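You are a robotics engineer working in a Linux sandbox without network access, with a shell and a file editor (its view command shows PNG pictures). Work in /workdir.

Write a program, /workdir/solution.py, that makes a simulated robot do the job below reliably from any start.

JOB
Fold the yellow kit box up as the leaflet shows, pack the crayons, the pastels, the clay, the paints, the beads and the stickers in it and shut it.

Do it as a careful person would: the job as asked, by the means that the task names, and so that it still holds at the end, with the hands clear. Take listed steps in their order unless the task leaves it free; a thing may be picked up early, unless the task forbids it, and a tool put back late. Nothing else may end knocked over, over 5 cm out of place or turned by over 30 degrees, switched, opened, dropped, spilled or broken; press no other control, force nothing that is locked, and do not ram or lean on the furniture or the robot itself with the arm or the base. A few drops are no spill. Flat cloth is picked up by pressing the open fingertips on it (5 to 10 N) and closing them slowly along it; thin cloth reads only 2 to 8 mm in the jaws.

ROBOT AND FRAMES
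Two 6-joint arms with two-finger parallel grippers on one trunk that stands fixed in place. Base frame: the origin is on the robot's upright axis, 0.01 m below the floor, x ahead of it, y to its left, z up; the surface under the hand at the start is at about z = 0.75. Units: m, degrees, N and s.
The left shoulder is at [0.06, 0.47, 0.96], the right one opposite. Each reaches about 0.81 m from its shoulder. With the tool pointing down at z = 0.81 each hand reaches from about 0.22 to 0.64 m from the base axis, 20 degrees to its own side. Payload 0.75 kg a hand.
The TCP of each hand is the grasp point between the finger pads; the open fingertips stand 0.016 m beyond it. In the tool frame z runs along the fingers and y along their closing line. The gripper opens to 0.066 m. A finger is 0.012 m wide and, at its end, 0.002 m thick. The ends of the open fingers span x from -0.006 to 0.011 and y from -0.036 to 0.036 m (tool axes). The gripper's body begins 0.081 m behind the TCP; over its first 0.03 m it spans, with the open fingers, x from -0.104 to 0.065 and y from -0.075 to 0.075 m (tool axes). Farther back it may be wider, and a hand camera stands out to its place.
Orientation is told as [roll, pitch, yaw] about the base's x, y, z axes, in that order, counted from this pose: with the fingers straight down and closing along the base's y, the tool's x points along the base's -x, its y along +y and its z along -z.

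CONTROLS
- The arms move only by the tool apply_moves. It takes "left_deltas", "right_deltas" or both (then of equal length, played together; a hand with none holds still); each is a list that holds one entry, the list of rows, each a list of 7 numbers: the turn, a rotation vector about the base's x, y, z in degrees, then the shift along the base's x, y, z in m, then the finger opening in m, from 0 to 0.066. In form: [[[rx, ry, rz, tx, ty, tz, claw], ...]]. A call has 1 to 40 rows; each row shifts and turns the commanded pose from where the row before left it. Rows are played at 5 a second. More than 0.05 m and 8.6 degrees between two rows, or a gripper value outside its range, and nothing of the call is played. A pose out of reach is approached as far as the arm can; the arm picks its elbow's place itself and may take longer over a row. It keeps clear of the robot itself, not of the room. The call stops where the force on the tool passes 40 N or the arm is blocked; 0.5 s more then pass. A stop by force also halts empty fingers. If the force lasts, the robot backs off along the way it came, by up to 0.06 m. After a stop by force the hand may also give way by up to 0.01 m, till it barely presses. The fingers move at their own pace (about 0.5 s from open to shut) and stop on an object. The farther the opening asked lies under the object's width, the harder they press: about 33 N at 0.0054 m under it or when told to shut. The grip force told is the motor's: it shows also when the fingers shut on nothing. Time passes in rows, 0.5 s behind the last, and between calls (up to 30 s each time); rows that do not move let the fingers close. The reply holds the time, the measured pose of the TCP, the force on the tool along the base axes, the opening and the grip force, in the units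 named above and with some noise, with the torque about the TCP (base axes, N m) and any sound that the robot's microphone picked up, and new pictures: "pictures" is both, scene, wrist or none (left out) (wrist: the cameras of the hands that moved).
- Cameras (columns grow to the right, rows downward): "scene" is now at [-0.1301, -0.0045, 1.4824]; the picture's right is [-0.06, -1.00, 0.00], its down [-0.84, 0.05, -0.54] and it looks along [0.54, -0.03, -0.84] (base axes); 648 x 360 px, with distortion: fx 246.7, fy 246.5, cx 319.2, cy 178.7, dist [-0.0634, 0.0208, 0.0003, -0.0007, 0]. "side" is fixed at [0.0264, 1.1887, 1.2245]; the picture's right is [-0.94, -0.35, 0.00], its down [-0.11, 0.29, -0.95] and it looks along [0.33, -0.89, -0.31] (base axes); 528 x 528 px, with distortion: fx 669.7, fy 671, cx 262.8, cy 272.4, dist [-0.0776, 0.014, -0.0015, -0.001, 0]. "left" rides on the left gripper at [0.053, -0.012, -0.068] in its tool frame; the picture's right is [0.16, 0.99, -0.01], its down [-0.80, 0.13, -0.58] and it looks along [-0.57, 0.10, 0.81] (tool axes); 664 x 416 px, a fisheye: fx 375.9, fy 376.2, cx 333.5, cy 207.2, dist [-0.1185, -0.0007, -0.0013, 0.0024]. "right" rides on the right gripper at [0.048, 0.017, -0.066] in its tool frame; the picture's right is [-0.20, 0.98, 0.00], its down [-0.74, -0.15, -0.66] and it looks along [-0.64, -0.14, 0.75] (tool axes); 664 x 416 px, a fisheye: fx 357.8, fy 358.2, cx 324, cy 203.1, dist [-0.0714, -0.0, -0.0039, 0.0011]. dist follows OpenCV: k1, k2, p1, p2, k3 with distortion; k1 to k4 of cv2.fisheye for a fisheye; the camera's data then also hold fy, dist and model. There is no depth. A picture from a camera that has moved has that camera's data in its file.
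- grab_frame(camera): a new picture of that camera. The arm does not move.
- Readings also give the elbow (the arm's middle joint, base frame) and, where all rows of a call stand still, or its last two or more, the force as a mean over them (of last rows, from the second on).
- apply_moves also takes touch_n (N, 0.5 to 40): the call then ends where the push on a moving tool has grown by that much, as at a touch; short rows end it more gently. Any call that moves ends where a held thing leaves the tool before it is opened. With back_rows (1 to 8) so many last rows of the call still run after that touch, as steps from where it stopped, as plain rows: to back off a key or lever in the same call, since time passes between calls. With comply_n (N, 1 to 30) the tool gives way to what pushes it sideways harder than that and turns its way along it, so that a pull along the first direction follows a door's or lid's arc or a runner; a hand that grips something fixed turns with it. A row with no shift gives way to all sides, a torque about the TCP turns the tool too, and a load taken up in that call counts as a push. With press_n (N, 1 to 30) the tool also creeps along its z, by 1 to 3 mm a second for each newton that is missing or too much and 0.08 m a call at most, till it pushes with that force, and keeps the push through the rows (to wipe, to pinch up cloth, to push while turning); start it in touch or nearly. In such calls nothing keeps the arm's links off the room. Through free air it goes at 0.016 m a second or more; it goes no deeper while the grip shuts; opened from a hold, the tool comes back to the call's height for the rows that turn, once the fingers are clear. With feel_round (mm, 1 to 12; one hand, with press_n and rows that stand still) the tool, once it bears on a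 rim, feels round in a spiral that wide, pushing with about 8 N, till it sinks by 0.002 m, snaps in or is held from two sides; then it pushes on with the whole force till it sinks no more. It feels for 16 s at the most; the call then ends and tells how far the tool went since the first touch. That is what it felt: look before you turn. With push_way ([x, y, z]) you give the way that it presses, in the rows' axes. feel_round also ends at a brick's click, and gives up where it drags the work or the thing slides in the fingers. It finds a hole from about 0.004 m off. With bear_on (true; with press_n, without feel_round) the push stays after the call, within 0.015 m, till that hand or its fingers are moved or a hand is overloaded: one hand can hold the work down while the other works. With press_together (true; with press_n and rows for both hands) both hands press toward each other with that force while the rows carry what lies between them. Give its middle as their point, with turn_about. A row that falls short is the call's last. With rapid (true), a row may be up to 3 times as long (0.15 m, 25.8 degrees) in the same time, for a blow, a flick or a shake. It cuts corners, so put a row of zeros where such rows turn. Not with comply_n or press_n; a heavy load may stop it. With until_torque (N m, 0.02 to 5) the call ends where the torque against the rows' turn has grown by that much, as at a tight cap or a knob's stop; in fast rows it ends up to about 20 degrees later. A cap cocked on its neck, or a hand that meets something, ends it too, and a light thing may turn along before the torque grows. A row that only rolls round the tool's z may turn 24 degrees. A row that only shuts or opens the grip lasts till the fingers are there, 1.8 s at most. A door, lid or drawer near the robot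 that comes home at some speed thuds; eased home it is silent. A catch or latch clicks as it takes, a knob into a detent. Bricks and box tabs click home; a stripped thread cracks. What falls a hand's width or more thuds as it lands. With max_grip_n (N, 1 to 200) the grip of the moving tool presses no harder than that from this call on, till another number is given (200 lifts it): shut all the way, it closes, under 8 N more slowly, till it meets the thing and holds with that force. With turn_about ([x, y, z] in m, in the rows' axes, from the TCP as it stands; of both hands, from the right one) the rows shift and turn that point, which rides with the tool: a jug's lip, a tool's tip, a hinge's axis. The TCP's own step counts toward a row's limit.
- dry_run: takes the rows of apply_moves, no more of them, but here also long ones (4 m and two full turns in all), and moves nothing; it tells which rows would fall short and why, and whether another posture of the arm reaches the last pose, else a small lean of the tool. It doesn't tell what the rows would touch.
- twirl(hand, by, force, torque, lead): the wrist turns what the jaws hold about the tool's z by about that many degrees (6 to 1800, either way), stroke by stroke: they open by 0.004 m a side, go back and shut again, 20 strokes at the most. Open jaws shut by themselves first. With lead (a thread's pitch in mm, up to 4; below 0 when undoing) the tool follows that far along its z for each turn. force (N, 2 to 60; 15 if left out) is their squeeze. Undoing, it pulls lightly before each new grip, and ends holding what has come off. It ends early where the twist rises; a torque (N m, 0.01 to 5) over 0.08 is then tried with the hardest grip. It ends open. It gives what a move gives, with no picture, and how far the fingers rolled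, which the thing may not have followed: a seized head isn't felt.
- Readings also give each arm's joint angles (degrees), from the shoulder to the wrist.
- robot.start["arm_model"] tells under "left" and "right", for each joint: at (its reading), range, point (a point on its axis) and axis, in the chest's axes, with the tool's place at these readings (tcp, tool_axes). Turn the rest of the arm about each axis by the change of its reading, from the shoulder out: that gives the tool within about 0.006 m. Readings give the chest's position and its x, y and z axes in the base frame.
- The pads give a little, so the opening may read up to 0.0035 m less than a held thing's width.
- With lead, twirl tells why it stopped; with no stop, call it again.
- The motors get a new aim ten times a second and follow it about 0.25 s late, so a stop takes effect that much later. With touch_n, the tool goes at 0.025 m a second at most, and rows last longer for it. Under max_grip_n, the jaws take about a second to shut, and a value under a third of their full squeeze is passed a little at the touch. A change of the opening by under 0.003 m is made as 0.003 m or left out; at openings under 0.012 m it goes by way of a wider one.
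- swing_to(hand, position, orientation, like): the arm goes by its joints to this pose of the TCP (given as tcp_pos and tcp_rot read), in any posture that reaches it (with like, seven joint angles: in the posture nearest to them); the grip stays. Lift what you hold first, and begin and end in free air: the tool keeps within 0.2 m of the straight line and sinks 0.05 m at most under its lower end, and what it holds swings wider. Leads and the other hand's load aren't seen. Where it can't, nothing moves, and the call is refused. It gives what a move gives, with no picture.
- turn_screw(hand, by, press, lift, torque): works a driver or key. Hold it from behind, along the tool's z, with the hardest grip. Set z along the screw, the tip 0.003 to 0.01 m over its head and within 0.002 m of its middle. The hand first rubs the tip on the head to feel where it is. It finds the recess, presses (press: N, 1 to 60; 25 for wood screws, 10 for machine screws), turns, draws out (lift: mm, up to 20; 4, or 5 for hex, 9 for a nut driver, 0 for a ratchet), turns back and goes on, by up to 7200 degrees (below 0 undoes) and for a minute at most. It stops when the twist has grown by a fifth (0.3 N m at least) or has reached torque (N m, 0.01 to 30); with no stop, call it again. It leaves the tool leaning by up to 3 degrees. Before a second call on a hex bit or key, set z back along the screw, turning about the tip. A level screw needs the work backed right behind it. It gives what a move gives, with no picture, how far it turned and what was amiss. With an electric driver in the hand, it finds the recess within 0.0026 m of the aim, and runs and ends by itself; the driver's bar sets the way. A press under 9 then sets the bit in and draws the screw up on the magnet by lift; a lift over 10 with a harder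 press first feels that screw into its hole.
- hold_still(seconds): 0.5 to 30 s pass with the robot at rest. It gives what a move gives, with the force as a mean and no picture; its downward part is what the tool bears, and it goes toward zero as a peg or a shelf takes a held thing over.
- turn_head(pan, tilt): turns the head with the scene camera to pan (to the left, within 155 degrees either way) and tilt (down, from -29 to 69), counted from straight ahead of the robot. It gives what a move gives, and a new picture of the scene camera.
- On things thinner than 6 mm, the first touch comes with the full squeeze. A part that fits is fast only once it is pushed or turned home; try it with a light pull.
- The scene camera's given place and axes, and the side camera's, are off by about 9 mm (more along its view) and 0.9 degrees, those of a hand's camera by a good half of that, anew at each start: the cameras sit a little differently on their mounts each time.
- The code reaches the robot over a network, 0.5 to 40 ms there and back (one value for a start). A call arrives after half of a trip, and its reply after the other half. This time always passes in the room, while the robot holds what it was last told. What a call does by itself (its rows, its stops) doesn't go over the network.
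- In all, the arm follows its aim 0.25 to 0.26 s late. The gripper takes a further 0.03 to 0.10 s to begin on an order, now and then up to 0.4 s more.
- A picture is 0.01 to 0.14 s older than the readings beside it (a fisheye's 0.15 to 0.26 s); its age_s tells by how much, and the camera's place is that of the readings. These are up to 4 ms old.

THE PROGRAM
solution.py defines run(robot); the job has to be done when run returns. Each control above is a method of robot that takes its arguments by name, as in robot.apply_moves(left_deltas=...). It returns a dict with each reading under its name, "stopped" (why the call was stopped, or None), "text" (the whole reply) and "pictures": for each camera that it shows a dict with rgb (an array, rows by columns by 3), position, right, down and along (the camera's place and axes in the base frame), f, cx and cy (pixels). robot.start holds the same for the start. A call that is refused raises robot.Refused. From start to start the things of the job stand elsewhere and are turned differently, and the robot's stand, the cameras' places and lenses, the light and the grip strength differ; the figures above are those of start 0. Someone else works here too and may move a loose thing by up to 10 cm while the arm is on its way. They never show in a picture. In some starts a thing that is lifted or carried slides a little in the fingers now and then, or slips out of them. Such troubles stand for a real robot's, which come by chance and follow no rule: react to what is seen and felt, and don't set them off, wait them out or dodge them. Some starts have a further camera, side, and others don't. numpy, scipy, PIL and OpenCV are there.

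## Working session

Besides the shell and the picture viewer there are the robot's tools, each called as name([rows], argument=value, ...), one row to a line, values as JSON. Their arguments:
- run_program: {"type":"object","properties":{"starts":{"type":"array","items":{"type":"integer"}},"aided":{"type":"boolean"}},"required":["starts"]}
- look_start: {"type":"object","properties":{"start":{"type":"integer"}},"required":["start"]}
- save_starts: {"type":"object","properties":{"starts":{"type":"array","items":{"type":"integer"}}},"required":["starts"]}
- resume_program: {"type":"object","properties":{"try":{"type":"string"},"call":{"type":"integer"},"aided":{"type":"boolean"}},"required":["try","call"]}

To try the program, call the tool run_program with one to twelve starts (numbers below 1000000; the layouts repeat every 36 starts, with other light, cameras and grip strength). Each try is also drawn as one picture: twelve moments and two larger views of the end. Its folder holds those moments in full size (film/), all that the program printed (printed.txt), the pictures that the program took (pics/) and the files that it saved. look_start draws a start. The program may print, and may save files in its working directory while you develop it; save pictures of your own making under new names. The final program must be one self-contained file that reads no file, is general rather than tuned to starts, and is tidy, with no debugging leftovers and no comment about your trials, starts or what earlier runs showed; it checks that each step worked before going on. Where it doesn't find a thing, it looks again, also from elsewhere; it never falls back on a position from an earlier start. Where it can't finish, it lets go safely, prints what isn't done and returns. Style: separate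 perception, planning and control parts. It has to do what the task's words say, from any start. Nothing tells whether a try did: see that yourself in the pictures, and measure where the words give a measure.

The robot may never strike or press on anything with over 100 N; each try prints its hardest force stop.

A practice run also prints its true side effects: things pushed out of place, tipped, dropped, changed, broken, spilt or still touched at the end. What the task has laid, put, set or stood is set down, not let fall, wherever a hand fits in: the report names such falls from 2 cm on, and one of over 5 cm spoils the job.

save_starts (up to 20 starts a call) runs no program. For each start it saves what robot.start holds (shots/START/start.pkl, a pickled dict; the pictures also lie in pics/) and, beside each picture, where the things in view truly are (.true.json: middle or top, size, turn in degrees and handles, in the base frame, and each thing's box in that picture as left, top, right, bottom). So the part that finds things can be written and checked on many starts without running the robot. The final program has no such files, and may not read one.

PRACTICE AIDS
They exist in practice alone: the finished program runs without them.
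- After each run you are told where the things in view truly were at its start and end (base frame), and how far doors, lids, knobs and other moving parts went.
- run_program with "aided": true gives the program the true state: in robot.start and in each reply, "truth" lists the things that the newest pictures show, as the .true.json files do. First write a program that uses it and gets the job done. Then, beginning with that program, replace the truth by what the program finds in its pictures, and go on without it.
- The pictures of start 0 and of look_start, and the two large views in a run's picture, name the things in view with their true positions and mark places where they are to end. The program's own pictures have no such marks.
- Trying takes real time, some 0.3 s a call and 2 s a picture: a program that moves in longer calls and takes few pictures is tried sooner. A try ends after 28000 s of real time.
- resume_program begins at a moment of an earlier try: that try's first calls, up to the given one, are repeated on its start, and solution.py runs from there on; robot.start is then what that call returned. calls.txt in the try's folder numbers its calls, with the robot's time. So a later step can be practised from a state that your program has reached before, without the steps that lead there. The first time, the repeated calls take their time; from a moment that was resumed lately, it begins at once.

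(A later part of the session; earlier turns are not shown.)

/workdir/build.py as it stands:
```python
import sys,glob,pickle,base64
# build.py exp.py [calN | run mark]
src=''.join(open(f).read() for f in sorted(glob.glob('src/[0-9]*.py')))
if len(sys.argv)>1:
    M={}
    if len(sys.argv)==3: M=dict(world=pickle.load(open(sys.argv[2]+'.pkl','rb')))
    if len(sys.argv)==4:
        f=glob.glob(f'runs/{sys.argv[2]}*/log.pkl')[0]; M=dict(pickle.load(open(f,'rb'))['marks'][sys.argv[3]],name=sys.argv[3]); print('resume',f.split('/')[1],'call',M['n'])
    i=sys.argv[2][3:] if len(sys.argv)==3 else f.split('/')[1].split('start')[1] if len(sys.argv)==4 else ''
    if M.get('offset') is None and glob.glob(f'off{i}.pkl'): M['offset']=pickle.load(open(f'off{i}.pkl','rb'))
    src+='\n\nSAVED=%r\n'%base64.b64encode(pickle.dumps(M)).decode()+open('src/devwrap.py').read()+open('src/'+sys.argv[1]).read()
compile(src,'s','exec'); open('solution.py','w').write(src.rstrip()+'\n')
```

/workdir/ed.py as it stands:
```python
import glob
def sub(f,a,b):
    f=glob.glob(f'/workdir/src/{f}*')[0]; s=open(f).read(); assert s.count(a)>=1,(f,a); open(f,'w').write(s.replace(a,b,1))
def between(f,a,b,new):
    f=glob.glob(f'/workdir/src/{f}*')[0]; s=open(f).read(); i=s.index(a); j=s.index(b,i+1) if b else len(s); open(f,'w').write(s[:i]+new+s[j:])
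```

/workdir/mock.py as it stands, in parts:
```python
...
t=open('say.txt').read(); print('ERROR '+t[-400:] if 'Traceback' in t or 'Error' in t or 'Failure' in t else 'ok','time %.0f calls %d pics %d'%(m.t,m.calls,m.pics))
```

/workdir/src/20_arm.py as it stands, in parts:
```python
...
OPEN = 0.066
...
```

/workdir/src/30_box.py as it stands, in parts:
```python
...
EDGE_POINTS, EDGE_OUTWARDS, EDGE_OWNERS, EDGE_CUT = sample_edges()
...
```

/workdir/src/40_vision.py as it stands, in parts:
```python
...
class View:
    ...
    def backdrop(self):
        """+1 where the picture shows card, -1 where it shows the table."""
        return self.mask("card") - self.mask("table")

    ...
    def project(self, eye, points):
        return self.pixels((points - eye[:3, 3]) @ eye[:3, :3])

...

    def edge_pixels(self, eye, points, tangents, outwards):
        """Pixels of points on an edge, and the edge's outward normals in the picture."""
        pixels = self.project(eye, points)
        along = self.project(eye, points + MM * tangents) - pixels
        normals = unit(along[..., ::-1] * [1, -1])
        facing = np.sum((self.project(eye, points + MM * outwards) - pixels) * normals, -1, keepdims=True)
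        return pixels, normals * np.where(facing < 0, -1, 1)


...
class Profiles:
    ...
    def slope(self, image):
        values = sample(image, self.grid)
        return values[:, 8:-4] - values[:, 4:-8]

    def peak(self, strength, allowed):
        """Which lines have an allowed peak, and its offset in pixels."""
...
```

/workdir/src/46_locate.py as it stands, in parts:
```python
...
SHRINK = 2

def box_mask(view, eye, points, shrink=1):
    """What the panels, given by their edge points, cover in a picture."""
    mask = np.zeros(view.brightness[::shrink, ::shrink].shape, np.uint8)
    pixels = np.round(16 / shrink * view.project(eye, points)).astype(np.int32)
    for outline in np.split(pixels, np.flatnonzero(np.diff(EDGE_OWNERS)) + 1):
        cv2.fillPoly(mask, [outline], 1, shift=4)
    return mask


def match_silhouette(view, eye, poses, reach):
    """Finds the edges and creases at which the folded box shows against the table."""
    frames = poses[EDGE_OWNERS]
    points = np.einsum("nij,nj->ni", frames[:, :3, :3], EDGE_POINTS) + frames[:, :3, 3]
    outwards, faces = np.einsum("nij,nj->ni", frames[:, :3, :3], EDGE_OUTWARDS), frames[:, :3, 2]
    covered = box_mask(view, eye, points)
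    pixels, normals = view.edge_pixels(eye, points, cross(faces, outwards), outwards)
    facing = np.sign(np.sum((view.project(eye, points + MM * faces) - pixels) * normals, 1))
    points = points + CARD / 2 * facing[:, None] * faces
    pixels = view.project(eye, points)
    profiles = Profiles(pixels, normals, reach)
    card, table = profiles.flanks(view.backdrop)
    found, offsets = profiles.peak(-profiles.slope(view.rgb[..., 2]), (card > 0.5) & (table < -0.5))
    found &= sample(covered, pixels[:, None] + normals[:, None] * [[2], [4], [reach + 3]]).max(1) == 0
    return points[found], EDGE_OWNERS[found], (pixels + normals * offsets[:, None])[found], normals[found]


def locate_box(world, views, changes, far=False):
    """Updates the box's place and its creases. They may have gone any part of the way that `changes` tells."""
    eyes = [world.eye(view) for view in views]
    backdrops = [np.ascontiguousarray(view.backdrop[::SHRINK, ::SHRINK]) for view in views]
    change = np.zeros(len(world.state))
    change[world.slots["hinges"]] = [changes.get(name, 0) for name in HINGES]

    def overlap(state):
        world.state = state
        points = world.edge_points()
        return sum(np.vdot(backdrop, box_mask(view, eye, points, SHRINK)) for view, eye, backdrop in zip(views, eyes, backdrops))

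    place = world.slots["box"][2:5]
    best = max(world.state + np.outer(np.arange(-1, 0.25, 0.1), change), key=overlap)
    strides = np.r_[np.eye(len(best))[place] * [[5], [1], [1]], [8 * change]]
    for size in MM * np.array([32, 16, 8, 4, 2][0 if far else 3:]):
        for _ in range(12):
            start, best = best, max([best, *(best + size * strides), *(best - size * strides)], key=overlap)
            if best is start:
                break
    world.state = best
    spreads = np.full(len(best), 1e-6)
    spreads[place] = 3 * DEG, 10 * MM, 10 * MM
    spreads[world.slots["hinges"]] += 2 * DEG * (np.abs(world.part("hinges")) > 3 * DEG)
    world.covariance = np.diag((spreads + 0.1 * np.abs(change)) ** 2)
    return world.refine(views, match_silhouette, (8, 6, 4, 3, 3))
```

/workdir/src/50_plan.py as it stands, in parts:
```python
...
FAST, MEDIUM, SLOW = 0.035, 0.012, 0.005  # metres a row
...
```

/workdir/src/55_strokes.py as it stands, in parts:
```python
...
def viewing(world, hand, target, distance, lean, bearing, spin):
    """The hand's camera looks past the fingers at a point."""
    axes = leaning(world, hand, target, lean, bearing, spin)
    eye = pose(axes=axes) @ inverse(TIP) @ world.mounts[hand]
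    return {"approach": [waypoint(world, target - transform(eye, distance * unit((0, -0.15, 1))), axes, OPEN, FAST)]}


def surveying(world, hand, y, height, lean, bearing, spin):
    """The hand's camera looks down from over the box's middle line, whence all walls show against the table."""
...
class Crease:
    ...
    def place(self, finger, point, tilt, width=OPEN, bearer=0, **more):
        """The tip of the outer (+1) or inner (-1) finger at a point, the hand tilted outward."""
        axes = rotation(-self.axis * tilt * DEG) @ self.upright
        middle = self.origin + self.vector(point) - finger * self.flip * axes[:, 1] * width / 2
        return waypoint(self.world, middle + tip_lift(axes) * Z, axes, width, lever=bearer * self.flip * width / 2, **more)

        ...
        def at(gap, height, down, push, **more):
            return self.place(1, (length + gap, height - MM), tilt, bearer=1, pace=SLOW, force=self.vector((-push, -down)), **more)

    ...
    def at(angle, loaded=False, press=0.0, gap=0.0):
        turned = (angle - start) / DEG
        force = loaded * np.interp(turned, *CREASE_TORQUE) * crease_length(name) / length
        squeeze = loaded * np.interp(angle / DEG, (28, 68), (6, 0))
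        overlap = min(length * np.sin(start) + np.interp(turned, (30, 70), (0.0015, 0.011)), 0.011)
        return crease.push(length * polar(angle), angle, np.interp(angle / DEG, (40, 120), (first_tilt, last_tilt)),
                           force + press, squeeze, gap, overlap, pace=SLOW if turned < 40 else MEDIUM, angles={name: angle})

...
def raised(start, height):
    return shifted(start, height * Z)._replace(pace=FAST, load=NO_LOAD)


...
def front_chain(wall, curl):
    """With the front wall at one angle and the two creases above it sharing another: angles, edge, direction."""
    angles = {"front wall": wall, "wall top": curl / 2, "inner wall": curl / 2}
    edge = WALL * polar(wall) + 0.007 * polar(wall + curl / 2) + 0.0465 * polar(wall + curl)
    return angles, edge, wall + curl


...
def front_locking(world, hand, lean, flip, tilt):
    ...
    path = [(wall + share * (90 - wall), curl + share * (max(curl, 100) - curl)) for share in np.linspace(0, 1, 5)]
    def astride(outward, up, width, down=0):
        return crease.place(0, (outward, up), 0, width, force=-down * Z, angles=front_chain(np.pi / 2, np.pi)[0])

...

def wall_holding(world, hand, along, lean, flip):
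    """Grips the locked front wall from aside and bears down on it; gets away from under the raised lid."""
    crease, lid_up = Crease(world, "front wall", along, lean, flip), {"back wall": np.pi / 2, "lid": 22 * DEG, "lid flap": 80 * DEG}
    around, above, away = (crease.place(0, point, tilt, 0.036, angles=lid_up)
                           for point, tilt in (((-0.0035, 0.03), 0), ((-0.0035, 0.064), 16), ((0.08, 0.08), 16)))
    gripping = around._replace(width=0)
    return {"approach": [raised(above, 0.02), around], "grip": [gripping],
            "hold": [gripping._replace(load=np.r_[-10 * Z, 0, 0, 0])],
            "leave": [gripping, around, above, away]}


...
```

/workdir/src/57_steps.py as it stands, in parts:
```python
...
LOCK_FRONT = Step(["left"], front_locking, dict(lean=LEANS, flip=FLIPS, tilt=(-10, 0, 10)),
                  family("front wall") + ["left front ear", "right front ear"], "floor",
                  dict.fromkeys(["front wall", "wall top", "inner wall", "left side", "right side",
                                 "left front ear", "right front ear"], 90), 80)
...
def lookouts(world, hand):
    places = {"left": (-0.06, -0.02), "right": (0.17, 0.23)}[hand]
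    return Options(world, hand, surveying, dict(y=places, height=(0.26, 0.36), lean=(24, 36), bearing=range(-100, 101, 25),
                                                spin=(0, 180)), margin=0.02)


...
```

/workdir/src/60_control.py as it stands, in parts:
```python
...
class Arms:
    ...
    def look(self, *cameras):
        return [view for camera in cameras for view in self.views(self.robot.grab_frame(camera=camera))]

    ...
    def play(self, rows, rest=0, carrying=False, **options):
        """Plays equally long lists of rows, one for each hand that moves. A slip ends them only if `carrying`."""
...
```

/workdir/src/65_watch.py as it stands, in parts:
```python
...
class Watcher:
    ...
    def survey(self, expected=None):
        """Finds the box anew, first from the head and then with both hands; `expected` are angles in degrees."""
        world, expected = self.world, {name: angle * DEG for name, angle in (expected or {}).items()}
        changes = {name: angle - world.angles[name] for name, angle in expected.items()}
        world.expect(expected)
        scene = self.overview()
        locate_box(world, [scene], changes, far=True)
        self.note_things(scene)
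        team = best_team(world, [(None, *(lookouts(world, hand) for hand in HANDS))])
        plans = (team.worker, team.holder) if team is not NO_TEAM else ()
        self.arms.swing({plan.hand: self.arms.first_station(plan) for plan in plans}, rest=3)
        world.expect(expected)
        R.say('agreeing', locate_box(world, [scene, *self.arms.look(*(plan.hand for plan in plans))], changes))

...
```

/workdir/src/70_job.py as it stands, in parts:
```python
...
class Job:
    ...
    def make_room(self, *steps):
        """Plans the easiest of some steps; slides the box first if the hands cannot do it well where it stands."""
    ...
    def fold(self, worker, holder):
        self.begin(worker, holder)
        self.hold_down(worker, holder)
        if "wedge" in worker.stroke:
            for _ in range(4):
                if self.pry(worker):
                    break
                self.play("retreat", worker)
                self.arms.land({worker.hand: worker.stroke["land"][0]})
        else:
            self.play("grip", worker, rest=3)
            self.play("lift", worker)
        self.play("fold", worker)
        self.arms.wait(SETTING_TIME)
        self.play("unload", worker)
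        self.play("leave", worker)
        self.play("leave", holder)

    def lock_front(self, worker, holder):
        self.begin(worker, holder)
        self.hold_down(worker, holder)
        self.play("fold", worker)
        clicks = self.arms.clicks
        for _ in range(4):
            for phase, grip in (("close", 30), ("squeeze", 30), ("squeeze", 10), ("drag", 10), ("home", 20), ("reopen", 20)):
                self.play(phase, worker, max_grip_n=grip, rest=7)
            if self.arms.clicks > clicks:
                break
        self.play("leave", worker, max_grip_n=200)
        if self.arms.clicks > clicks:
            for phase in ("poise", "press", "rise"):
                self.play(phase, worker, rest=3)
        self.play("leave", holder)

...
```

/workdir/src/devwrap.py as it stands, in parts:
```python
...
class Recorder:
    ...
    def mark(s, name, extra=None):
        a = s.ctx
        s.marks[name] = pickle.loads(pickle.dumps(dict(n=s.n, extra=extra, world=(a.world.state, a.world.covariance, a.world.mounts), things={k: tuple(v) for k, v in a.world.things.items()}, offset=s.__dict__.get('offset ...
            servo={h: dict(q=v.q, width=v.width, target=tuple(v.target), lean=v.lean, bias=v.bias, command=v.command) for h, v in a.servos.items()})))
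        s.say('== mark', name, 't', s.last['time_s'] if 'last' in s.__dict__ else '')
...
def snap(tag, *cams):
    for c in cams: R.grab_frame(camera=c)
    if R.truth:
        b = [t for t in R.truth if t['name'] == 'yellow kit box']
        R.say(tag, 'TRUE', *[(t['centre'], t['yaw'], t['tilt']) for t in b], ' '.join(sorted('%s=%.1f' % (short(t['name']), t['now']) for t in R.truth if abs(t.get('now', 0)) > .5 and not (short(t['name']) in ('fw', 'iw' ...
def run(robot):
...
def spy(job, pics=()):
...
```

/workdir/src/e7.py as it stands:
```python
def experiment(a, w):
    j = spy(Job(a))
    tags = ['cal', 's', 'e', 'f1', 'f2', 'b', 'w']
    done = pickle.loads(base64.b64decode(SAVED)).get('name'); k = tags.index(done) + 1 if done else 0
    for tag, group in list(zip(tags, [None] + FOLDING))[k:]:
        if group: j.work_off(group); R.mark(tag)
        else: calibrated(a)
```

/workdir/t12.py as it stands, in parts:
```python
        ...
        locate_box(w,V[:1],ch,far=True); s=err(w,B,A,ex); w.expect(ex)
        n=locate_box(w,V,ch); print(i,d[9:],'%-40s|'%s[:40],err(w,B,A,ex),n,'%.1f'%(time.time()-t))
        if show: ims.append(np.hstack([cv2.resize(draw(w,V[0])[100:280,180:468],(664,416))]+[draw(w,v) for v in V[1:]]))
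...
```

View /workdir/v/m.png

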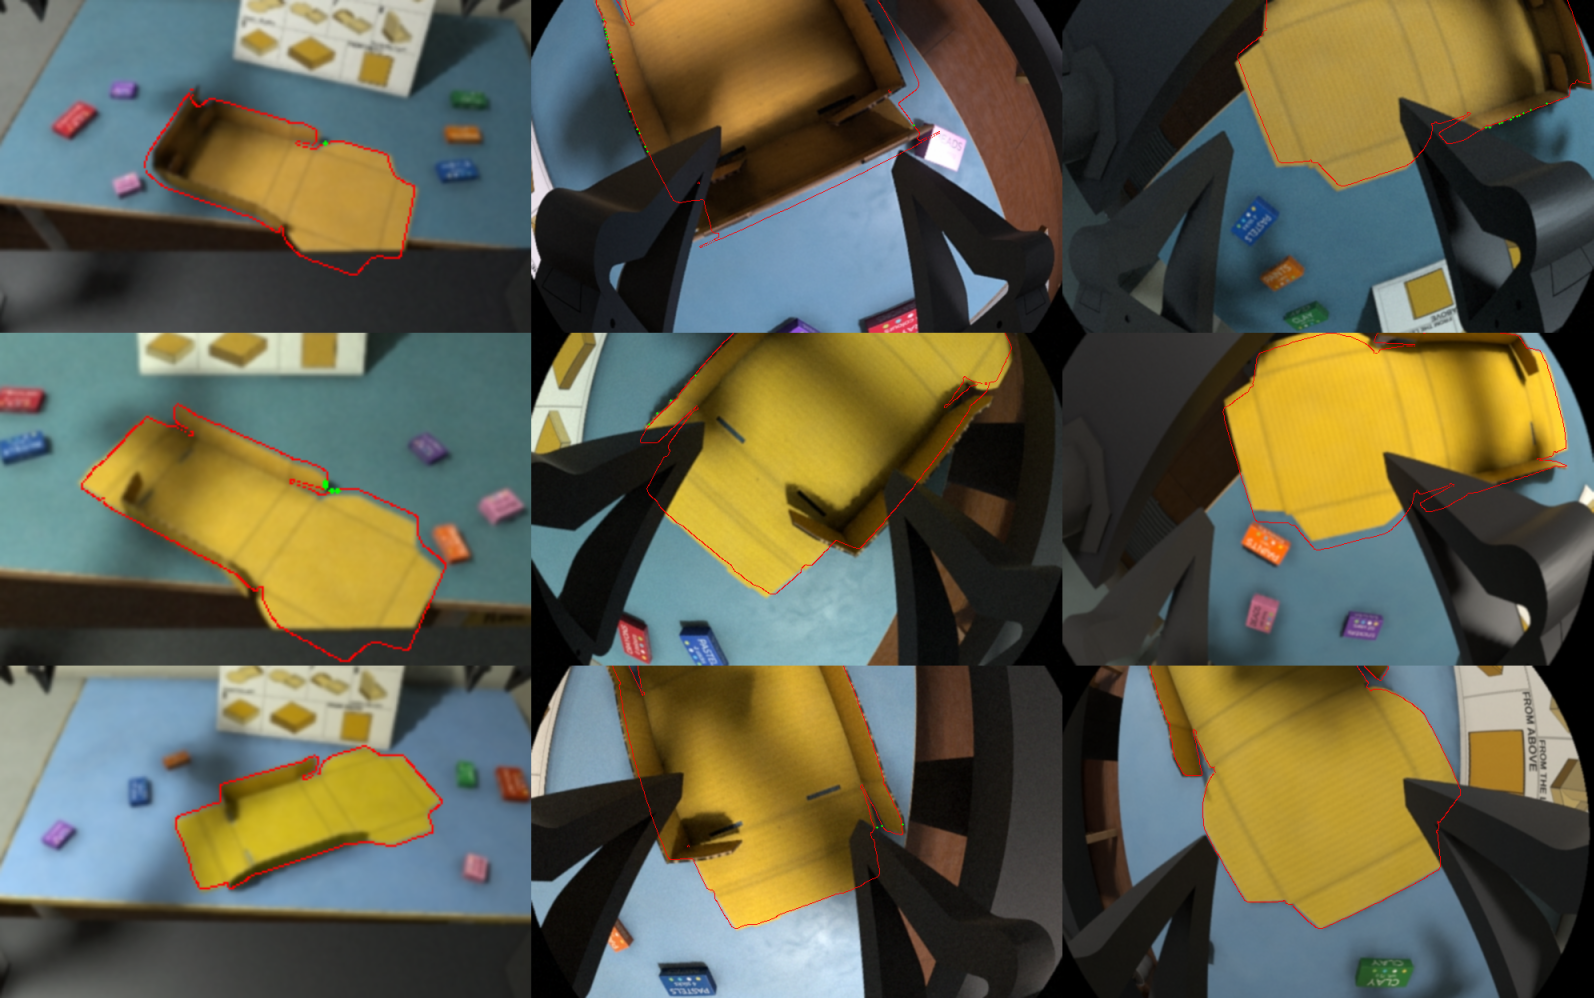

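```bash
cd /workdir && python3 - <<'E'
from ed import *
sub('40', 'return self.mask("card") - self.mask("table")', 'return (self.yellowness > 0.12) - self.mask("table")')
sub('46', 'profiles.peak(-profiles.slope(view.rgb[..., 2])', 'profiles.peak(profiles.slope(view.rgb[..., 2])')
sub('46', '''    backdrops = [np.ascontiguousarray(view.backdrop[::SHRINK, ::SHRINK]) for view in views]
''', '''    rim = np.concatenate(np.linspace(world.table_outline, np.roll(world.table_outline, 1, 0), 30, axis=1)[::-1])
    backdrops = [view.backdrop[::SHRINK, ::SHRINK] * view.cover(eye, [rim], SHRINK) for view, eye in zip(views, eyes)]
''')
between('46', 'def box_mask', 'def match_sil', '''def box_mask(view, eye, points, shrink=1):
    """What the panels, given by their edge points, cover in a picture."""
    return view.cover(eye, np.split(points, np.flatnonzero(np.diff(EDGE_OWNERS)) + 1), shrink)


''')
sub('40', '    def edge_pixels', '''    def cover(self, eye, outlines, shrink=1):
        """Mask of what flat shapes, each given by closely spaced points, cover in the picture."""
        mask = np.zeros(self.brightness[::shrink, ::shrink].shape, np.uint8)
        pixels = np.round(16 / shrink * self.project(eye, np.concatenate(outlines))).astype(np.int32)
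        for outline in np.split(pixels, np.cumsum([len(outline) for outline in outlines])[:-1]):
            cv2.fillPoly(mask, [outline], 1, shift=4)
        return mask

    def edge_pixels''')
E
python3 t12.py 056
```

```text
0 0  -5.9  -1.3  -0.3 rs=101/85             |  -1.6   0.3  -0.0 rs=85/85 [427, 144, 124] 0.4
1 0  -2.3  -3.3  -0.9                       |   0.5  -1.0  -0.3  [309, 114, 170] 0.3
2 0  -4.3  -3.7  -0.6 lbe=1/-12 lfe=1/-12 ls|   0.2  -0.8  -0.3 ls=84/86 [318, 138, 166] 0.3
3 0  -3.5  -3.2  -0.8 lfe=-9/76             |   0.7  -1.0  -0.2 lfe=78/76 [306, 105, 155] 0.3
4 0  -4.4  -3.2  -0.7 rfe=-5/82 rs=84/80    |   1.0  -1.1  -0.3 rfe=88/82 [295, 112, 155] 0.3
5 0   4.5  -4.3  -1.1 iw=43/21 wt=41/30 fw=3|   1.2  -0.2  -0.2 iw=37/21 wt=25/30 fw=47/51 lfe=77/84 rs=75/85 [314, 121, 117] 0.4
6 0  -0.5  -2.8  -0.8 wt=96/79 fw=96/90     |   0.7  -1.5  -0.1 wt=52/79 fw=93/90 iw=141/100 [431, 211, 134] 0.3
7 0  -1.7  -2.6  -0.8 fw=94/90 lbe=-12/83   |   0.9  -1.8  -0.2 wt=74/79 lbe=-12/83 [401, 136, 113] 0.3
8 0  -1.7  -2.2  -0.8 fw=94/90              |   0.8  -1.7  -0.3 wt=74/79 [439, 129, 114] 0.4
9 0  -3.0  -2.9  -0.7 fw=94/90              |   1.0  -1.9  -0.2 wt=74/79 [426, 139, 99] 0.4
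10 11   0.9   0.9   0.2 rfe=-13/-20 rs=69/88  |   0.1  -0.3   0.2 rs=87/88 [334, 150, 178] 0.3
11 11   0.6   0.6   0.0 lbe=0/-7 lfe=0/-7 ls=-|   0.0  -0.7   0.1 ls=83/84 [324, 150, 157] 0.3
12 11   0.4   1.2   0.1 rfe=-2/78 ls=80/84    |   0.5  -0.5   0.1 rfe=79/78 [326, 132, 147] 0.3
13 11   1.7   0.4  -0.2                       |   0.7  -0.7  -0.1  [329, 150, 206] 0.3
14 11   1.9   0.5  -0.2 lfe=-7/78             |   0.5  -0.3  -0.1 lfe=80/78 [324, 149, 199] 0.4
15 21  -1.7  -2.5  -0.1 lbe=1/-12 lfe=0/-13 ls|   0.4  -0.8  -0.0 ls=85/86 [248, 100, 103] 0.3
16 21  -5.1  -3.3  -0.0 rfe=-11/-17 rs=67/87  |  -0.0  -0.7  -0.0 rs=88/87 [323, 103, 119] 0.3
17 21  -4.5  -3.1   0.1 rfe=-6/76             |   0.1  -0.8   0.0 rfe=82/76 [314, 92, 103] 0.3
18 21  -5.4  -1.1   0.1                       |   0.1   0.2   0.1  [320, 142, 109] 0.3
19 21  -5.9  -1.4   0.0 lfe=-13/79            |  -0.2   0.3   0.1 lfe=83/79 [316, 119, 111] 0.4
20 21  -4.4  -0.5  -0.3 iw=25/12 wt=27/35 fw=4|   0.2   0.5  -0.0 iw=24/12 wt=23/35 fw=52/51 rfe=76/84 [315, 124, 108] 0.3
21 21  -2.5  -1.4  -0.4 wt=60/56 iw=50/55 fw=5|  -0.1  -1.2  -0.1 wt=49/56 iw=45/55 fw=56/52 [394, 187, 121] 0.3
22 3   3.5   2.4   0.2 rs=95/86              |   0.4   0.5  -0.0 rs=85/86 [350, 148, 157] 0.3
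23 3   2.5   2.2   0.2 lfe=0/-13 lbe=0/-13 ls|   0.4   0.4  -0.1 ls=86/86 [338, 157, 135] 0.3
24 3   3.9   1.9   0.3 lfe=-13/79            |   0.4   0.8  -0.1 lfe=81/79 [350, 151, 158] 0.3
25 3   0.6   2.6   0.0 rfe=-2/78             |   0.1   0.5  -0.1 rfe=32/78 [309, 128, 162] 0.3
26 3   2.0   2.7   0.4 fw=6/0 wt=2/18        |   0.5   1.1   0.0 iw=6/-1 fw=4/0 wt=4/18 [311, 134, 161] 0.3
27 4  -1.4   1.5  -0.2 ls=84/85              |  -0.7   1.0   0.1 ls=85/85 [221, 132, 104] 0.3
28 4   0.4   1.1  -0.2                       |   0.8   0.9  -0.2  [262, 85, 61] 0.3
```

```bash
cd /workdir && sed -i 's/n=locate_box(w,V,ch)/w.expect({**before,**ex}); n=locate_box(w,V[1:],ch)/; s/%-40s|.%s\[:40\]/%-18s|'"'"'%s[:18]/' t12.py && python3 t12.py 056 && python3 t12.py 056 6 7 20 26 >/dev/null && python3 - <<'E'
import cv2
im=cv2.imread('/workdir/v/m.png')[:,664:]; im=cv2.resize(im,None,fx=.6,fy=.6,interpolation=cv2.INTER_AREA); h=len(im)//2; import numpy as np; cv2.imwrite('/workdir/v/m.png',np.hstack([im[:h],im[h:2*h]]))
E
```

```text
0 0  -5.9  -1.3  -0.3 |  -0.8   0.5   0.0 rs=85/85 [144, 125] 0.3
1 0  -2.3  -3.3  -0.9 |   1.0  -0.7  -0.2  [116, 170] 0.3
2 0  -4.3  -3.7  -0.6 |   0.6  -0.4  -0.2 ls=85/86 [138, 166] 0.3
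3 0  -3.5  -3.2  -0.8 |   1.0  -0.6  -0.1 lfe=76/76 [104, 154] 0.3
4 0  -4.4  -3.2  -0.7 |   1.5  -0.8  -0.2 rfe=88/82 [112, 155] 0.3
5 0   4.5  -4.3  -1.1 |   1.6   0.7  -0.1 iw=35/21 fw=45/51 lfe=77/84 [118, 117] 0.3
6 0  -0.5  -2.8  -0.8 |   1.0  -1.0  -0.0 wt=53/79 fw=92/90 [160, 133] 0.3
7 0  -1.7  -2.6  -0.8 |   2.2   0.5   0.0 lbe=-15/83 [121, 115] 0.3
8 0  -1.7  -2.2  -0.8 |   2.1   0.6  -0.0  [111, 114] 0.3
9 0  -3.0  -2.9  -0.7 |   2.4   0.5   0.1  [128, 99] 0.3
10 11   0.9   0.9   0.2 |  -0.0  -0.4   0.2 rs=87/88 [150, 179] 0.3
11 11   0.6   0.6   0.0 |  -0.5  -0.5   0.1 ls=85/84 [158, 157] 0.3
12 11   0.4   1.2   0.1 |  -0.0  -0.3   0.1 rfe=79/78 [146, 147] 0.3
13 11   1.7   0.4  -0.2 |   0.3  -0.8  -0.1  [152, 204] 0.3
14 11   1.9   0.5  -0.2 |   0.2  -0.3  -0.1 lfe=79/78 [146, 201] 0.3
15 21  -1.7  -2.5  -0.1 |   0.2  -0.7  -0.0 ls=85/86 [97, 108] 0.3
16 21  -5.1  -3.3  -0.0 |   0.5  -0.5   0.0 rs=88/87 [102, 117] 0.3
17 21  -4.5  -3.1   0.1 |   0.7  -0.6   0.0 rfe=81/76 [93, 109] 0.3
18 21  -5.4  -1.1   0.1 |   0.8   0.4   0.2  [142, 119] 0.3
19 21  -5.9  -1.4   0.0 |   0.6   0.6   0.1 lfe=82/79 [119, 102] 0.3
20 21  -4.4  -0.5  -0.3 |   0.8   1.4   0.1 iw=26/12 wt=22/35 fw=52/51 rfe=77/84 lfe=79/84 [126, 110] 0.3
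21 21  -2.5  -1.4  -0.4 |   0.7  -0.6   0.1 iw=38/55 fw=55/52 [183, 117] 0.3
22 3   3.5   2.4   0.2 |   0.2   0.2  -0.1 rs=85/86 [144, 151] 0.3
23 3   2.5   2.2   0.2 |  -0.2   0.2  -0.2 ls=87/86 [158, 134] 0.3
24 3   3.9   1.9   0.3 |  -0.2   0.8  -0.1 lfe=81/79 [149, 155] 0.3
25 3   0.6   2.6   0.0 |   0.0   0.3  -0.1 rfe=33/78 [128, 162] 0.3
26 3   2.0   2.7   0.4 |   0.3   0.9  -0.0 iw=6/-1 fw=4/0 wt=4/18 [136, 159] 0.3
27 4  -1.4   1.5  -0.2 |  -0.6   1.0   0.2 ls=86/85 [136, 109] 0.3
28 4   0.4   1.1  -0.2 |   0.7   1.0  -0.2  [85, 61] 0.3
```

View /workdir/v/m.png

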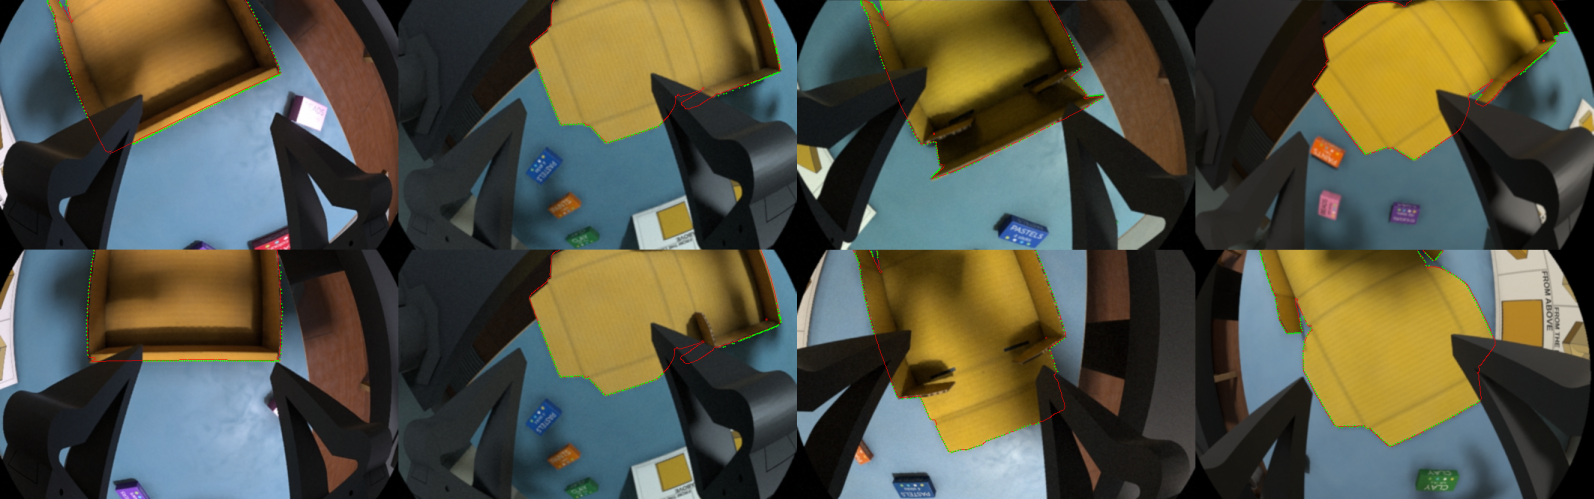

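```bash
cd /workdir && cat calls.py; python3 calls.py 056_start21 130 196 left | cut -c1-110 | sed 's/ l t//; s/f- \[[^]]*\]//' ; grep 'rise\|wedge\|front_' runs/056_start21/say.txt | tail -14 | tr '\n' ' '
```

```text
# calls.py run first last [hand]: tips in the box frame per call
from lib import *
np.set_printoptions(precision=1)
L=pickle.load(open(sorted(glob.glob(f'runs/{sys.argv[1]}*/log.pkl'))[0],'rb'))['log']; w=World(KIN)
for e in L:
    if int(sys.argv[2])<=e['n']<=int(sys.argv[3]) and 'time_s' in e and 'state' in e:
        w.state=e['state']; B=inverse(w.box)
        for h in sys.argv[4:] or HANDS:
            T=B@w.tip(h,KIN[h].read_joints(e)); G=B@w.tip(h,e['servo'][h]['target'][0]); wd=e[h+'_width']
            print(e['n'],h[0],'t',e['time_s'],'f+',(T[:3,3]+T[:3,1]*wd/2)/MM,'f-',(T[:3,3]-T[:3,1]*wd/2)/MM,'miss',(T[:3,3]-G[:3,3])/MM,'w %.1f g %.0f'%(wd/MM,e[h+'_gripper_force']),*e['extra'])
130 294.8 f+ [  26.6 -202.4    0.5]  miss [ 1.2 -0.5 -0.2] w 65.7 g 0
131 298.1 f+ [  24.6 -194.9    1.5]  miss [-0.4  0.2  1. ] w 66.1 g 0
132 299.3 f+ [  24.6 -194.4   10.2]  miss [-0.3  0.7 -0.3] w 66.1 g 0
133 301.0 f+ [  24.1 -201.8    2.4]  miss [-1.  -0.5  1. ] w 66.1 g 0
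134 304.4 f+ [  23.7 -194.4    1.4]  miss [-0.9 -0.   0.7] w 66.1 g 0
135 306.9 f+ [  23.5 -185.6   38.6]  miss [-1.4 -1.2 -0.8] w 66.1 g 0
136 309.9 f+ [  23.3 -204.5    3.7]  miss [-1.7 -1.1  1.3] w 66.1 g 0
137 313.2 f+ [  24.2 -194.9    1.3]  miss [-0.6 -0.5  0.7] w 66.1 g 0
138 316.0 f+ [  27.4 -168.2   40.9]  miss [ 3.5 16.1  1.9] w 66.1 g 0
139 318.9 f+ [  23.3 -204.2    3. ]  miss [-1.9 -0.9  0.6] w 66.1 g 0
140 319.9 f+ [  24.9 -204.     1.1]  miss [-0.2 -2.7 -2.5] w 66.1 g 0
141 320.8 f+ [  24.8 -203.9    0.9]  miss [-0.3 -2.7 -0.2] w 65.7 g 0
142 324.1 f+ [  24.5 -195.2    1.6]  miss [-0.4 -0.8  0.7] w 66.1 g 0
143 325.3 f+ [  24.6 -195.     8.9]  miss [-0.4 -0.6 -2.1] w 66.1 g 1
144 327.0 f+ [  23.4 -201.5    2.6]  miss [-1.3  0.4  0.9] w 66.1 g 0
145 330.4 f+ [  24.1 -194.7    1.2]  miss [-0.5  0.3  0.3] w 66.1 g 0
146 332.9 f+ [  23.9 -185.5   38.8]  miss [-0.9 -0.5 -0.9] w 66.1 g 0
147 336.0 f+ [  24.  -204.5    3.5]  miss [-1.  -0.6  0.8] w 66.1 g 0
148 339.4 f+ [  25.1 -195.3    1.5]  miss [ 0.2 -0.4  0.6] w 66.1 g 0
149 341.9 f+ [  26.2 -168.    41.5]  miss [ 2.5 17.   1.9] w 66.1 g 0
150 344.9 f+ [  22.5 -204.2    5.5]  miss [-2.3 -0.3  2.8] w 66.1 g 0
151 345.8 f+ [  25.9 -204.4    1. ]  miss [ 1.  -2.7 -2.6] w 65.7 g 0
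152 346.7 f+ [  25.8 -204.5    0.9]  miss [ 0.7 -2.8 -0.1] w 65.7 g 0
153 350.1 f+ [  23.5 -195.4    1. ]  miss [-1.2 -0.5  0.1] w 66.1 g 0
154 351.3 f+ [  23.7 -195.     9.3]  miss [-1.1 -0.1 -1.6] w 66.1 g 0
155 353.0 f+ [  22.7 -202.9    3.9]  miss [-2.1 -0.9  2.2] w 66.1 g 0
156 356.4 f+ [  24.3 -194.6    1.7]  miss [-0.5  0.4  0.8] w 66.1 g 0
157 358.9 f+ [  23.7 -185.4   39. ]  miss [-1.2 -0.3 -0.7] w 66.1 g 0
158 361.9 f+ [  20.7 -204.7    4.8]  miss [-4.2 -0.8  1.9] w 66.1 g 0
159 365.2 f+ [  22.6 -195.5    0.8]  miss [-2.  -0.5 -0.2] w 66.1 g 0
160 367.9 f+ [  26.  -169.3   42.5]  miss [ 2.3 15.7  3. ] w 66.1 g 0
161 370.8 f+ [  21.9 -204.3    5.1]  miss [-2.7 -0.3  2.4] w 66.1 g 0
162 371.8 f+ [  25.5 -205.2    0.9]  miss [ 0.6 -3.2 -2.7] w 66.1 g 0
163 372.7 f+ [  25.3 -205.1    0.7]  miss [ 0.3 -3.1 -0.2] w 66.1 g 0
164 376.1 f+ [  23.4 -195.3    1.3]  miss [-1.4 -0.3  0.6] w 66.1 g 0
165 377.2 f+ [  23.7 -195.1   10.9]  miss [-1.  -0.1  0.2] w 66.1 g 0
166 378.9 f+ [  23.3 -203.1    2.8]  miss [-1.4 -1.1  1.2] w 66.1 g 0
167 382.3 f+ [  22.9 -194.9    1.8]  miss [-1.8  0.2  1.1] w 66.1 g 0
168 384.8 f+ [  22.7 -186.2   38.3]  miss [-2.2 -1.1 -1.1] w 66.1 g 0
169 387.8 f+ [  21.1 -204.9    4.3]  miss [-3.6 -0.9  1.8] w 66.1 g 0
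170 391.2 f+ [  22.5 -195.7    1. ]  miss [-2.1 -0.6  0.3] w 66.1 g 0
171 393.7 f+ [  22.1 -188.1   38.2]  miss [-2.9 -3.  -1.4] w 66.1 g 1
172 401.5 f+ [ 17.2 -65.7  59.9]  miss [-8.4 -4.2 22.8] w 65.4 g 0
173 408.0 f+ [ 17.  -66.   55.3]  miss [-8.9 -4.5 18.2] w 65.4 g 0
174 410.4 f+ [  20.6 -125.5   78.4]  miss [-4.1 -0.7  1.2] w 66.1 g 0
175 411.1 f+ [  20.2 -126.   107.5]  miss [-4.4 -1.2  0.3] w 66.1 g 0
176 412.5 f+ [  20.5 -126.2  107.9]  miss [-4.2 -1.4  0.7] w 66.1 g 0
177 416.9 f+ [  20.3 -332.1  323.2]  miss [-4.8 -0.4  1.9] w 66.1 g 0
178 417.9 f+ [  20.4 -332.1  323.3]  miss [-4.7 -0.4  1.9] w 66.1 g 0
179 423.4 f+ [ 23.6 -88.2 171.6]  miss [-3.6 -0.9  2. ] w 66.1 g 0
182 432.2 f+ [  -3.8 -199.2   90.7]  miss [-3.6 -1.   1. ] w 66.1 g 0
183 433.9 f+ [  -5.3 -199.4   71.7]  miss [-5.  -1.2  1.9] w 66.1 g 0
184 434.9 f+ [  -0.8 -197.6   68.7]  miss [-0.6  0.7 -1.1] w 66.1 g 0
185 435.8 f+ [  -0.8 -197.5   68.6]  miss [-0.7  0.8 -1.2] w 66.1 g 0
186 436.8 f+ [  -0.8 -197.5   68.6]  miss [-0.7  0.8 -1.2] w 66.1 g 0
187 437.7 f+ [  -0.8 -197.5   68.6]  miss [-0.7  0.8 -1.2] w 66.1 g 0
188 443.6 f+ [  -2.8 -133.9   30.9]  miss [-2.8 -2.9  3.9] w 66.1 g 0
189 446.3 f+ [ -0.2 -91.1  22.6]  miss [-0.1  3.6  3.2] w 19.4 g 21 stopped in row 1
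190 447.7 f+ [ -0.3 -91.   22.6]  miss [-0.2  3.7  3.2] w 19.4 g 20
191 449.8 f+ [ -0.3 -91.2  22.5]  miss [-0.2  6.5  3.1] w 19.4 g 20
192 452.0 f+ [ -0.3 -91.4  22.6]  miss [-0.2  6.5  3.2] w 19.8 g 10
193 454.3 f+ [  0.9 -91.1  15.5]  miss [1.  7.9 1.1] w 22.0 g 10
194 456.5 f+ [  0.8 -90.9  15.3]  miss [0.8 7.9 2.9] w 21.7 g 17
195 459.0 f+ [  1.8 -91.5  17.2]  miss [ 1.9  7.3 -2.2] w 21.7 g 5
196 461.8 f+ [  1.7 -91.6  20.6]  miss [1.7 3.9 1.1] w 20.9 g 2
[64] rise 0.6 in 0.4 [65] rise 2.1 in 0.4 [66] rise 4.4 in 0.5 [125] plan front_rai l 0.06 [0.025, 0, 1, 20] r 0.50 [0.0, 0.06, 28, 25, 180] [131] wedge 1.0 in 0.2 [132] rise 9.7 in 0.7 [142] wedge 0.7 in -0.8 [143] rise 8.0 in -0.6 [153] wedge 0.1 in -0.5 [154] rise 8.4 in -0.1 [164] wedge 0.6 in -0.3 [165] rise 10.2 in -0.1 [181] plan front_loc l 0.03 [0, 1, 10] r 0.23 [0.0, 0.06, 15, -25, 180] [220] plan front_loc l 0.03 [0, 1, 0] r 0.24 [0.0, 0.06, 15, -25, 180] 
```

```bash
cd /workdir && python3 calls.py 056_start21 197 229 left | cut -c1-110 | sed 's/ l t//; s/f- \[[^]]*\]//' | awk 'NR%2==0 || NR>24'; echo; python3 calls.py 056_start0 140 182 left | cut -c1-110 | sed 's/ l t//; s/f- \[[^]]*\]//' | awk 'NR<3 || NR>12'; ls runs/056_start21/film
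```

```text
198 466.1 f+ [  1.5 -91.3  20.6]  miss [1.6 6.4 1.2] w 19.4 g 10
200 470.6 f+ [  2.3 -91.1  13.9]  miss [2.4 7.3 1.6] w 20.9 g 17
202 475.9 f+ [  1.7 -91.5  19.4]  miss [ 1.8  3.7 -0.1] w 20.5 g 2
204 480.1 f+ [  1.7 -91.3  19.4]  miss [ 1.8  6.  -0.1] w 18.6 g 10
206 484.6 f+ [  2.  -90.7  12.6]  miss [2.  7.2 0.1] w 19.8 g 17
208 490.5 f+ [  2.2 -91.8  17.6]  miss [ 2.2  3.3 -1.8] w 20.1 g 1
210 494.8 f+ [  2.2 -91.3  17.6]  miss [ 2.3  4.7 -1.8] w 16.0 g 10
212 499.3 f+ [  3.2 -90.9   9.4]  miss [ 3.2  5.1 -3. ] w 16.0 g 16
214 503.4 f+ [   0.6 -109.3   65.3]  miss [ 0.7 -1.1 -4.1] w 40.3 g 0
216 510.8 f+ [  28.  -329.7  317.7]  miss [ 1.2 -0.7 -3.7] w 66.1 g 0
218 517.0 f+ [ 29.2 -87.  166.6]  miss [ 1.5 -0.2 -3. ] w 66.1 g 0
222 526.9 f+ [   0.  -161.5   67.1]  miss [ 0.2 -2.  -3. ] w 66.1 g 0
223 527.8 f+ [   1.1 -161.    67.4]  miss [ 1.3 -1.5 -2.7] w 66.1 g 0
224 528.7 f+ [  -0.9 -159.5   70.5]  miss [-0.7  0.   0.4] w 66.1 g 0
225 529.7 f+ [  -0.9 -159.2   70.5]  miss [-0.7  0.3  0.4] w 66.1 g 0
226 530.6 f+ [  -0.9 -159.2   70.5]  miss [-0.7  0.3  0.4] w 66.1 g 0
227 531.5 f+ [  -0.9 -159.2   70.5]  miss [-0.7  0.3  0.4] w 66.1 g 0
228 535.3 f+ [  -6.5 -124.4   47.5]  miss [-5.5  6.4 20.2] w 65.7 g 0
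229 537.0 f+ [ -6.5 -99.6  46.9]  miss [-6.1  7.4 27.9] w 44.1 g 11 stops so far: 1,

140 340.0 f+ [ -2.1 -61.6  54.3]  miss [-2.7  0.  15.6] w 65.1 g 0
141 342.3 f+ [  -0.4 -124.2   78.3]  miss [-0.4  0.9 -0.7] w 65.9 g 0
154 373.6 f+ [  -0.7 -132.2   29.6]  miss [-1.  -1.3  2.5] w 65.9 g 0
155 376.5 f+ [ -0.2 -93.2  23.7]  miss [-0.2  2.   4.2] w 20.4 g 2
156 378.6 f+ [ -0.  -92.6  23.7]  miss [-0.1  3.9  4.2] w 17.0 g 33
157 380.7 f+ [  0.  -92.9  23.8]  miss [-0.   3.8  4.3] w 17.4 g 11
158 383.1 f+ [ -0.3 -92.8  22. ]  miss [-0.3  4.1  7.5] w 17.8 g 12
159 385.2 f+ [ -0.4 -92.6  21.9]  miss [-0.4  4.1  9.4] w 17.4 g 19
160 387.9 f+ [ -0.8 -93.   23.1]  miss [-0.8  4.6  3.6] w 19.2 g 3
161 390.6 f+ [  0.2 -92.9  22.1]  miss [0.2 1.6 2.6] w 18.9 g 2
162 392.8 f+ [  0.1 -92.   22.1]  miss [0.1 3.9 2.6] w 15.9 g 29
163 394.9 f+ [  0.1 -92.3  22.1]  miss [0.1 3.8 2.6] w 16.3 g 11
164 397.2 f+ [ -0.3 -92.4  20.8]  miss [-0.2  3.7  6.3] w 16.3 g 12
165 399.4 f+ [ -0.4 -92.3  20.6]  miss [-0.3  3.7  8.1] w 15.9 g 18
166 402.3 f+ [ -0.1 -92.7  21.7]  miss [-0.1  4.6  2.2] w 18.5 g 2
167 405.0 f+ [  0.1 -93.   22.7]  miss [0.1 2.2 3.2] w 20.4 g 1
168 407.2 f+ [  0.1 -91.5  22.5]  miss [0.1 2.9 3.1] w 12.9 g 26
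169 409.3 f+ [  0.1 -92.   22.6]  miss [0.1 2.6 3.1] w 13.3 g 11
170 411.6 f+ [  0.4 -92.5  16.7]  miss [0.4 2.7 2.2] w 14.4 g 11
171 414.2 f+ [  0.1 -91.9  14.8]  miss [0.1 2.5 2.3] w 12.9 g 18
172 417.2 f+ [  1.8 -93.1  18.4]  miss [ 1.8  4.9 -1.1] w 20.0 g 1
173 420.4 f+ [  3.2 -92.9  19.2]  miss [ 3.2  2.3 -0.3] w 20.4 g 1
174 422.6 f+ [  2.7 -91.6  19.6]  miss [2.7 0.7 0.1] w 8.5 g 22
175 424.7 f+ [  2.7 -91.6  19.6]  miss [2.7 0.7 0.1] w 8.5 g 22
176 427.0 f+ [  2.4 -91.4  19. ]  miss [2.4 0.8 4.5] w 8.5 g 22
177 429.1 f+ [  2.4 -91.4  17.6]  miss [2.4 0.8 5.1] w 8.5 g 23 heard: click, click
178 432.1 f+ [ -0.7 -98.3  19.7]  miss [-0.7 -0.1  0.2] w 20.4 g 0
179 433.4 f+ [  -0.2 -108.2   67.4]  miss [-0.3 -0.1 -2.2] w 40.3 g 0
180 434.9 f+ [ -1.  -87.   60.6]  miss [-1.  -0.5 -0.9] w 0.0 g 23
181 436.7 f+ [ -0.1 -87.2  53.2]  miss [-0.1 -0.7 -0.3] w 0.0 g 23
182 438.2 f+ [  2.  -87.3  91.9]  miss [ 2.  -0.8  0.4] w 0.0 g 23
00_0s.png
01_30s.png
02_56s.png
03_91s.png
04_124s.png
05_155s.png
06_195s.png
07_234s.png
08_282s.png
09_371s.png
10_444s.png
11_537s.png
```

```bash
cd /workdir && python3 - <<'E'
from ed import *
between('55', '    def astride(outward', 'def wall_holding', '''
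    def astride(outward, up, width, down=0, tilt=0):
        return crease.place(0, (outward, up), tilt, width, force=-down * Z, angles=front_chain(np.pi / 2, np.pi)[0])

    return {"approach": [raised(at(wall, curl, OPEN, gap=0.012), 0.02), at(wall, curl, OPEN, gap=0.012)],
            "fold": [at(*state, OPEN, 1.0) for state in path] + [at(90, angle, OPEN, 3) for angle in (115, 130, 145)],
            "close": [at(90, 150, 0.036, 2), astride(-0.01, 0.013, 0.028)._replace(pace=SLOW)],
            "squeeze": [astride(-0.007, 0.013, 0)],
            "rock": [astride(-0.005, 0.014, 0, tilt=15)._replace(pace=SLOW)],
            "right": [astride(-0.0035, 0.014, 0)],
            "drag": [astride(-0.0035, 0.012, 0, 7), astride(-0.0035, 0.01, 0, 14)],
            "home": [astride(-0.0035, 0.008, 0, 18)],
            "reopen": [astride(-0.0035, 0.01, 0), astride(-0.0035, 0.01, 0.024), astride(-0.0035, 0.014, 0.024)],
            "leave": [astride(-0.0035, 0.018, 0.04), raised(astride(-0.0035, 0.018, 0.04), 0.06)]}


''')
between('70', '            for phase, grip in', '        self.play("leave", holder)', '''            for phase, grip in (("close", 30), ("squeeze", 30), ("rock", 30), ("right", 30), ("right", 10), ("drag", 10), ("home", 20), ("reopen", 20)):
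                self.play(phase, worker, max_grip_n=grip, rest=7)
            if self.arms.clicks > clicks:
                break
        self.play("leave", worker, max_grip_n=200)
''')
sub('55', 'axes, OPEN, FAST)]}\n\n\ndef holding', 'axes, 0.004, FAST)]}\n\n\ndef holding')
sub('57', '"left": (-0.06, -0.02), "right": (0.17, 0.23)', '"left": (-0.08,), "right": (0.22,)')
sub('65', '[scene, *self.arms.look(*(plan.hand for plan in plans))]', 'self.arms.look(*(plan.hand for plan in plans)) or [scene]')
sub('devwrap', "*[(t['centre'], t['yaw'], t['tilt']) for t in b]", "*['tilt %s' % t['tilt'] for t in b if t['tilt']]")
open('src/e15.py','w').write('''def experiment(a, w):
    j = spy(Job(a), ('fold', 'close', 'squeeze', 'rock', 'right', 'drag', 'home', 'leave'))
    s, W, H = j.make_room(LOCK_FRONT); j.lock_front(W, H); j.watcher.survey(s.outcome); R.mark('f2')
''')
E
python3 build.py e15.py 056_start21 f1 && python3 mock.py 21; cat s.sh
```

```text
resume 056_start21 call 181
ok time 113 calls 46 pics 33
# sh s.sh [from-line]: say.txt of the newest run(s), short
n=$(ls runs | tail -1 | cut -c1-3); for d in runs/${n}_*; do echo "## $d"; tail -n +${1:-1} $d/say.txt | sed 's/TRUE ([^)]*)//' | grep -v '^ *[~^]*$\|^  File\|^    ' | cut -c1-${2:-150}; done
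```

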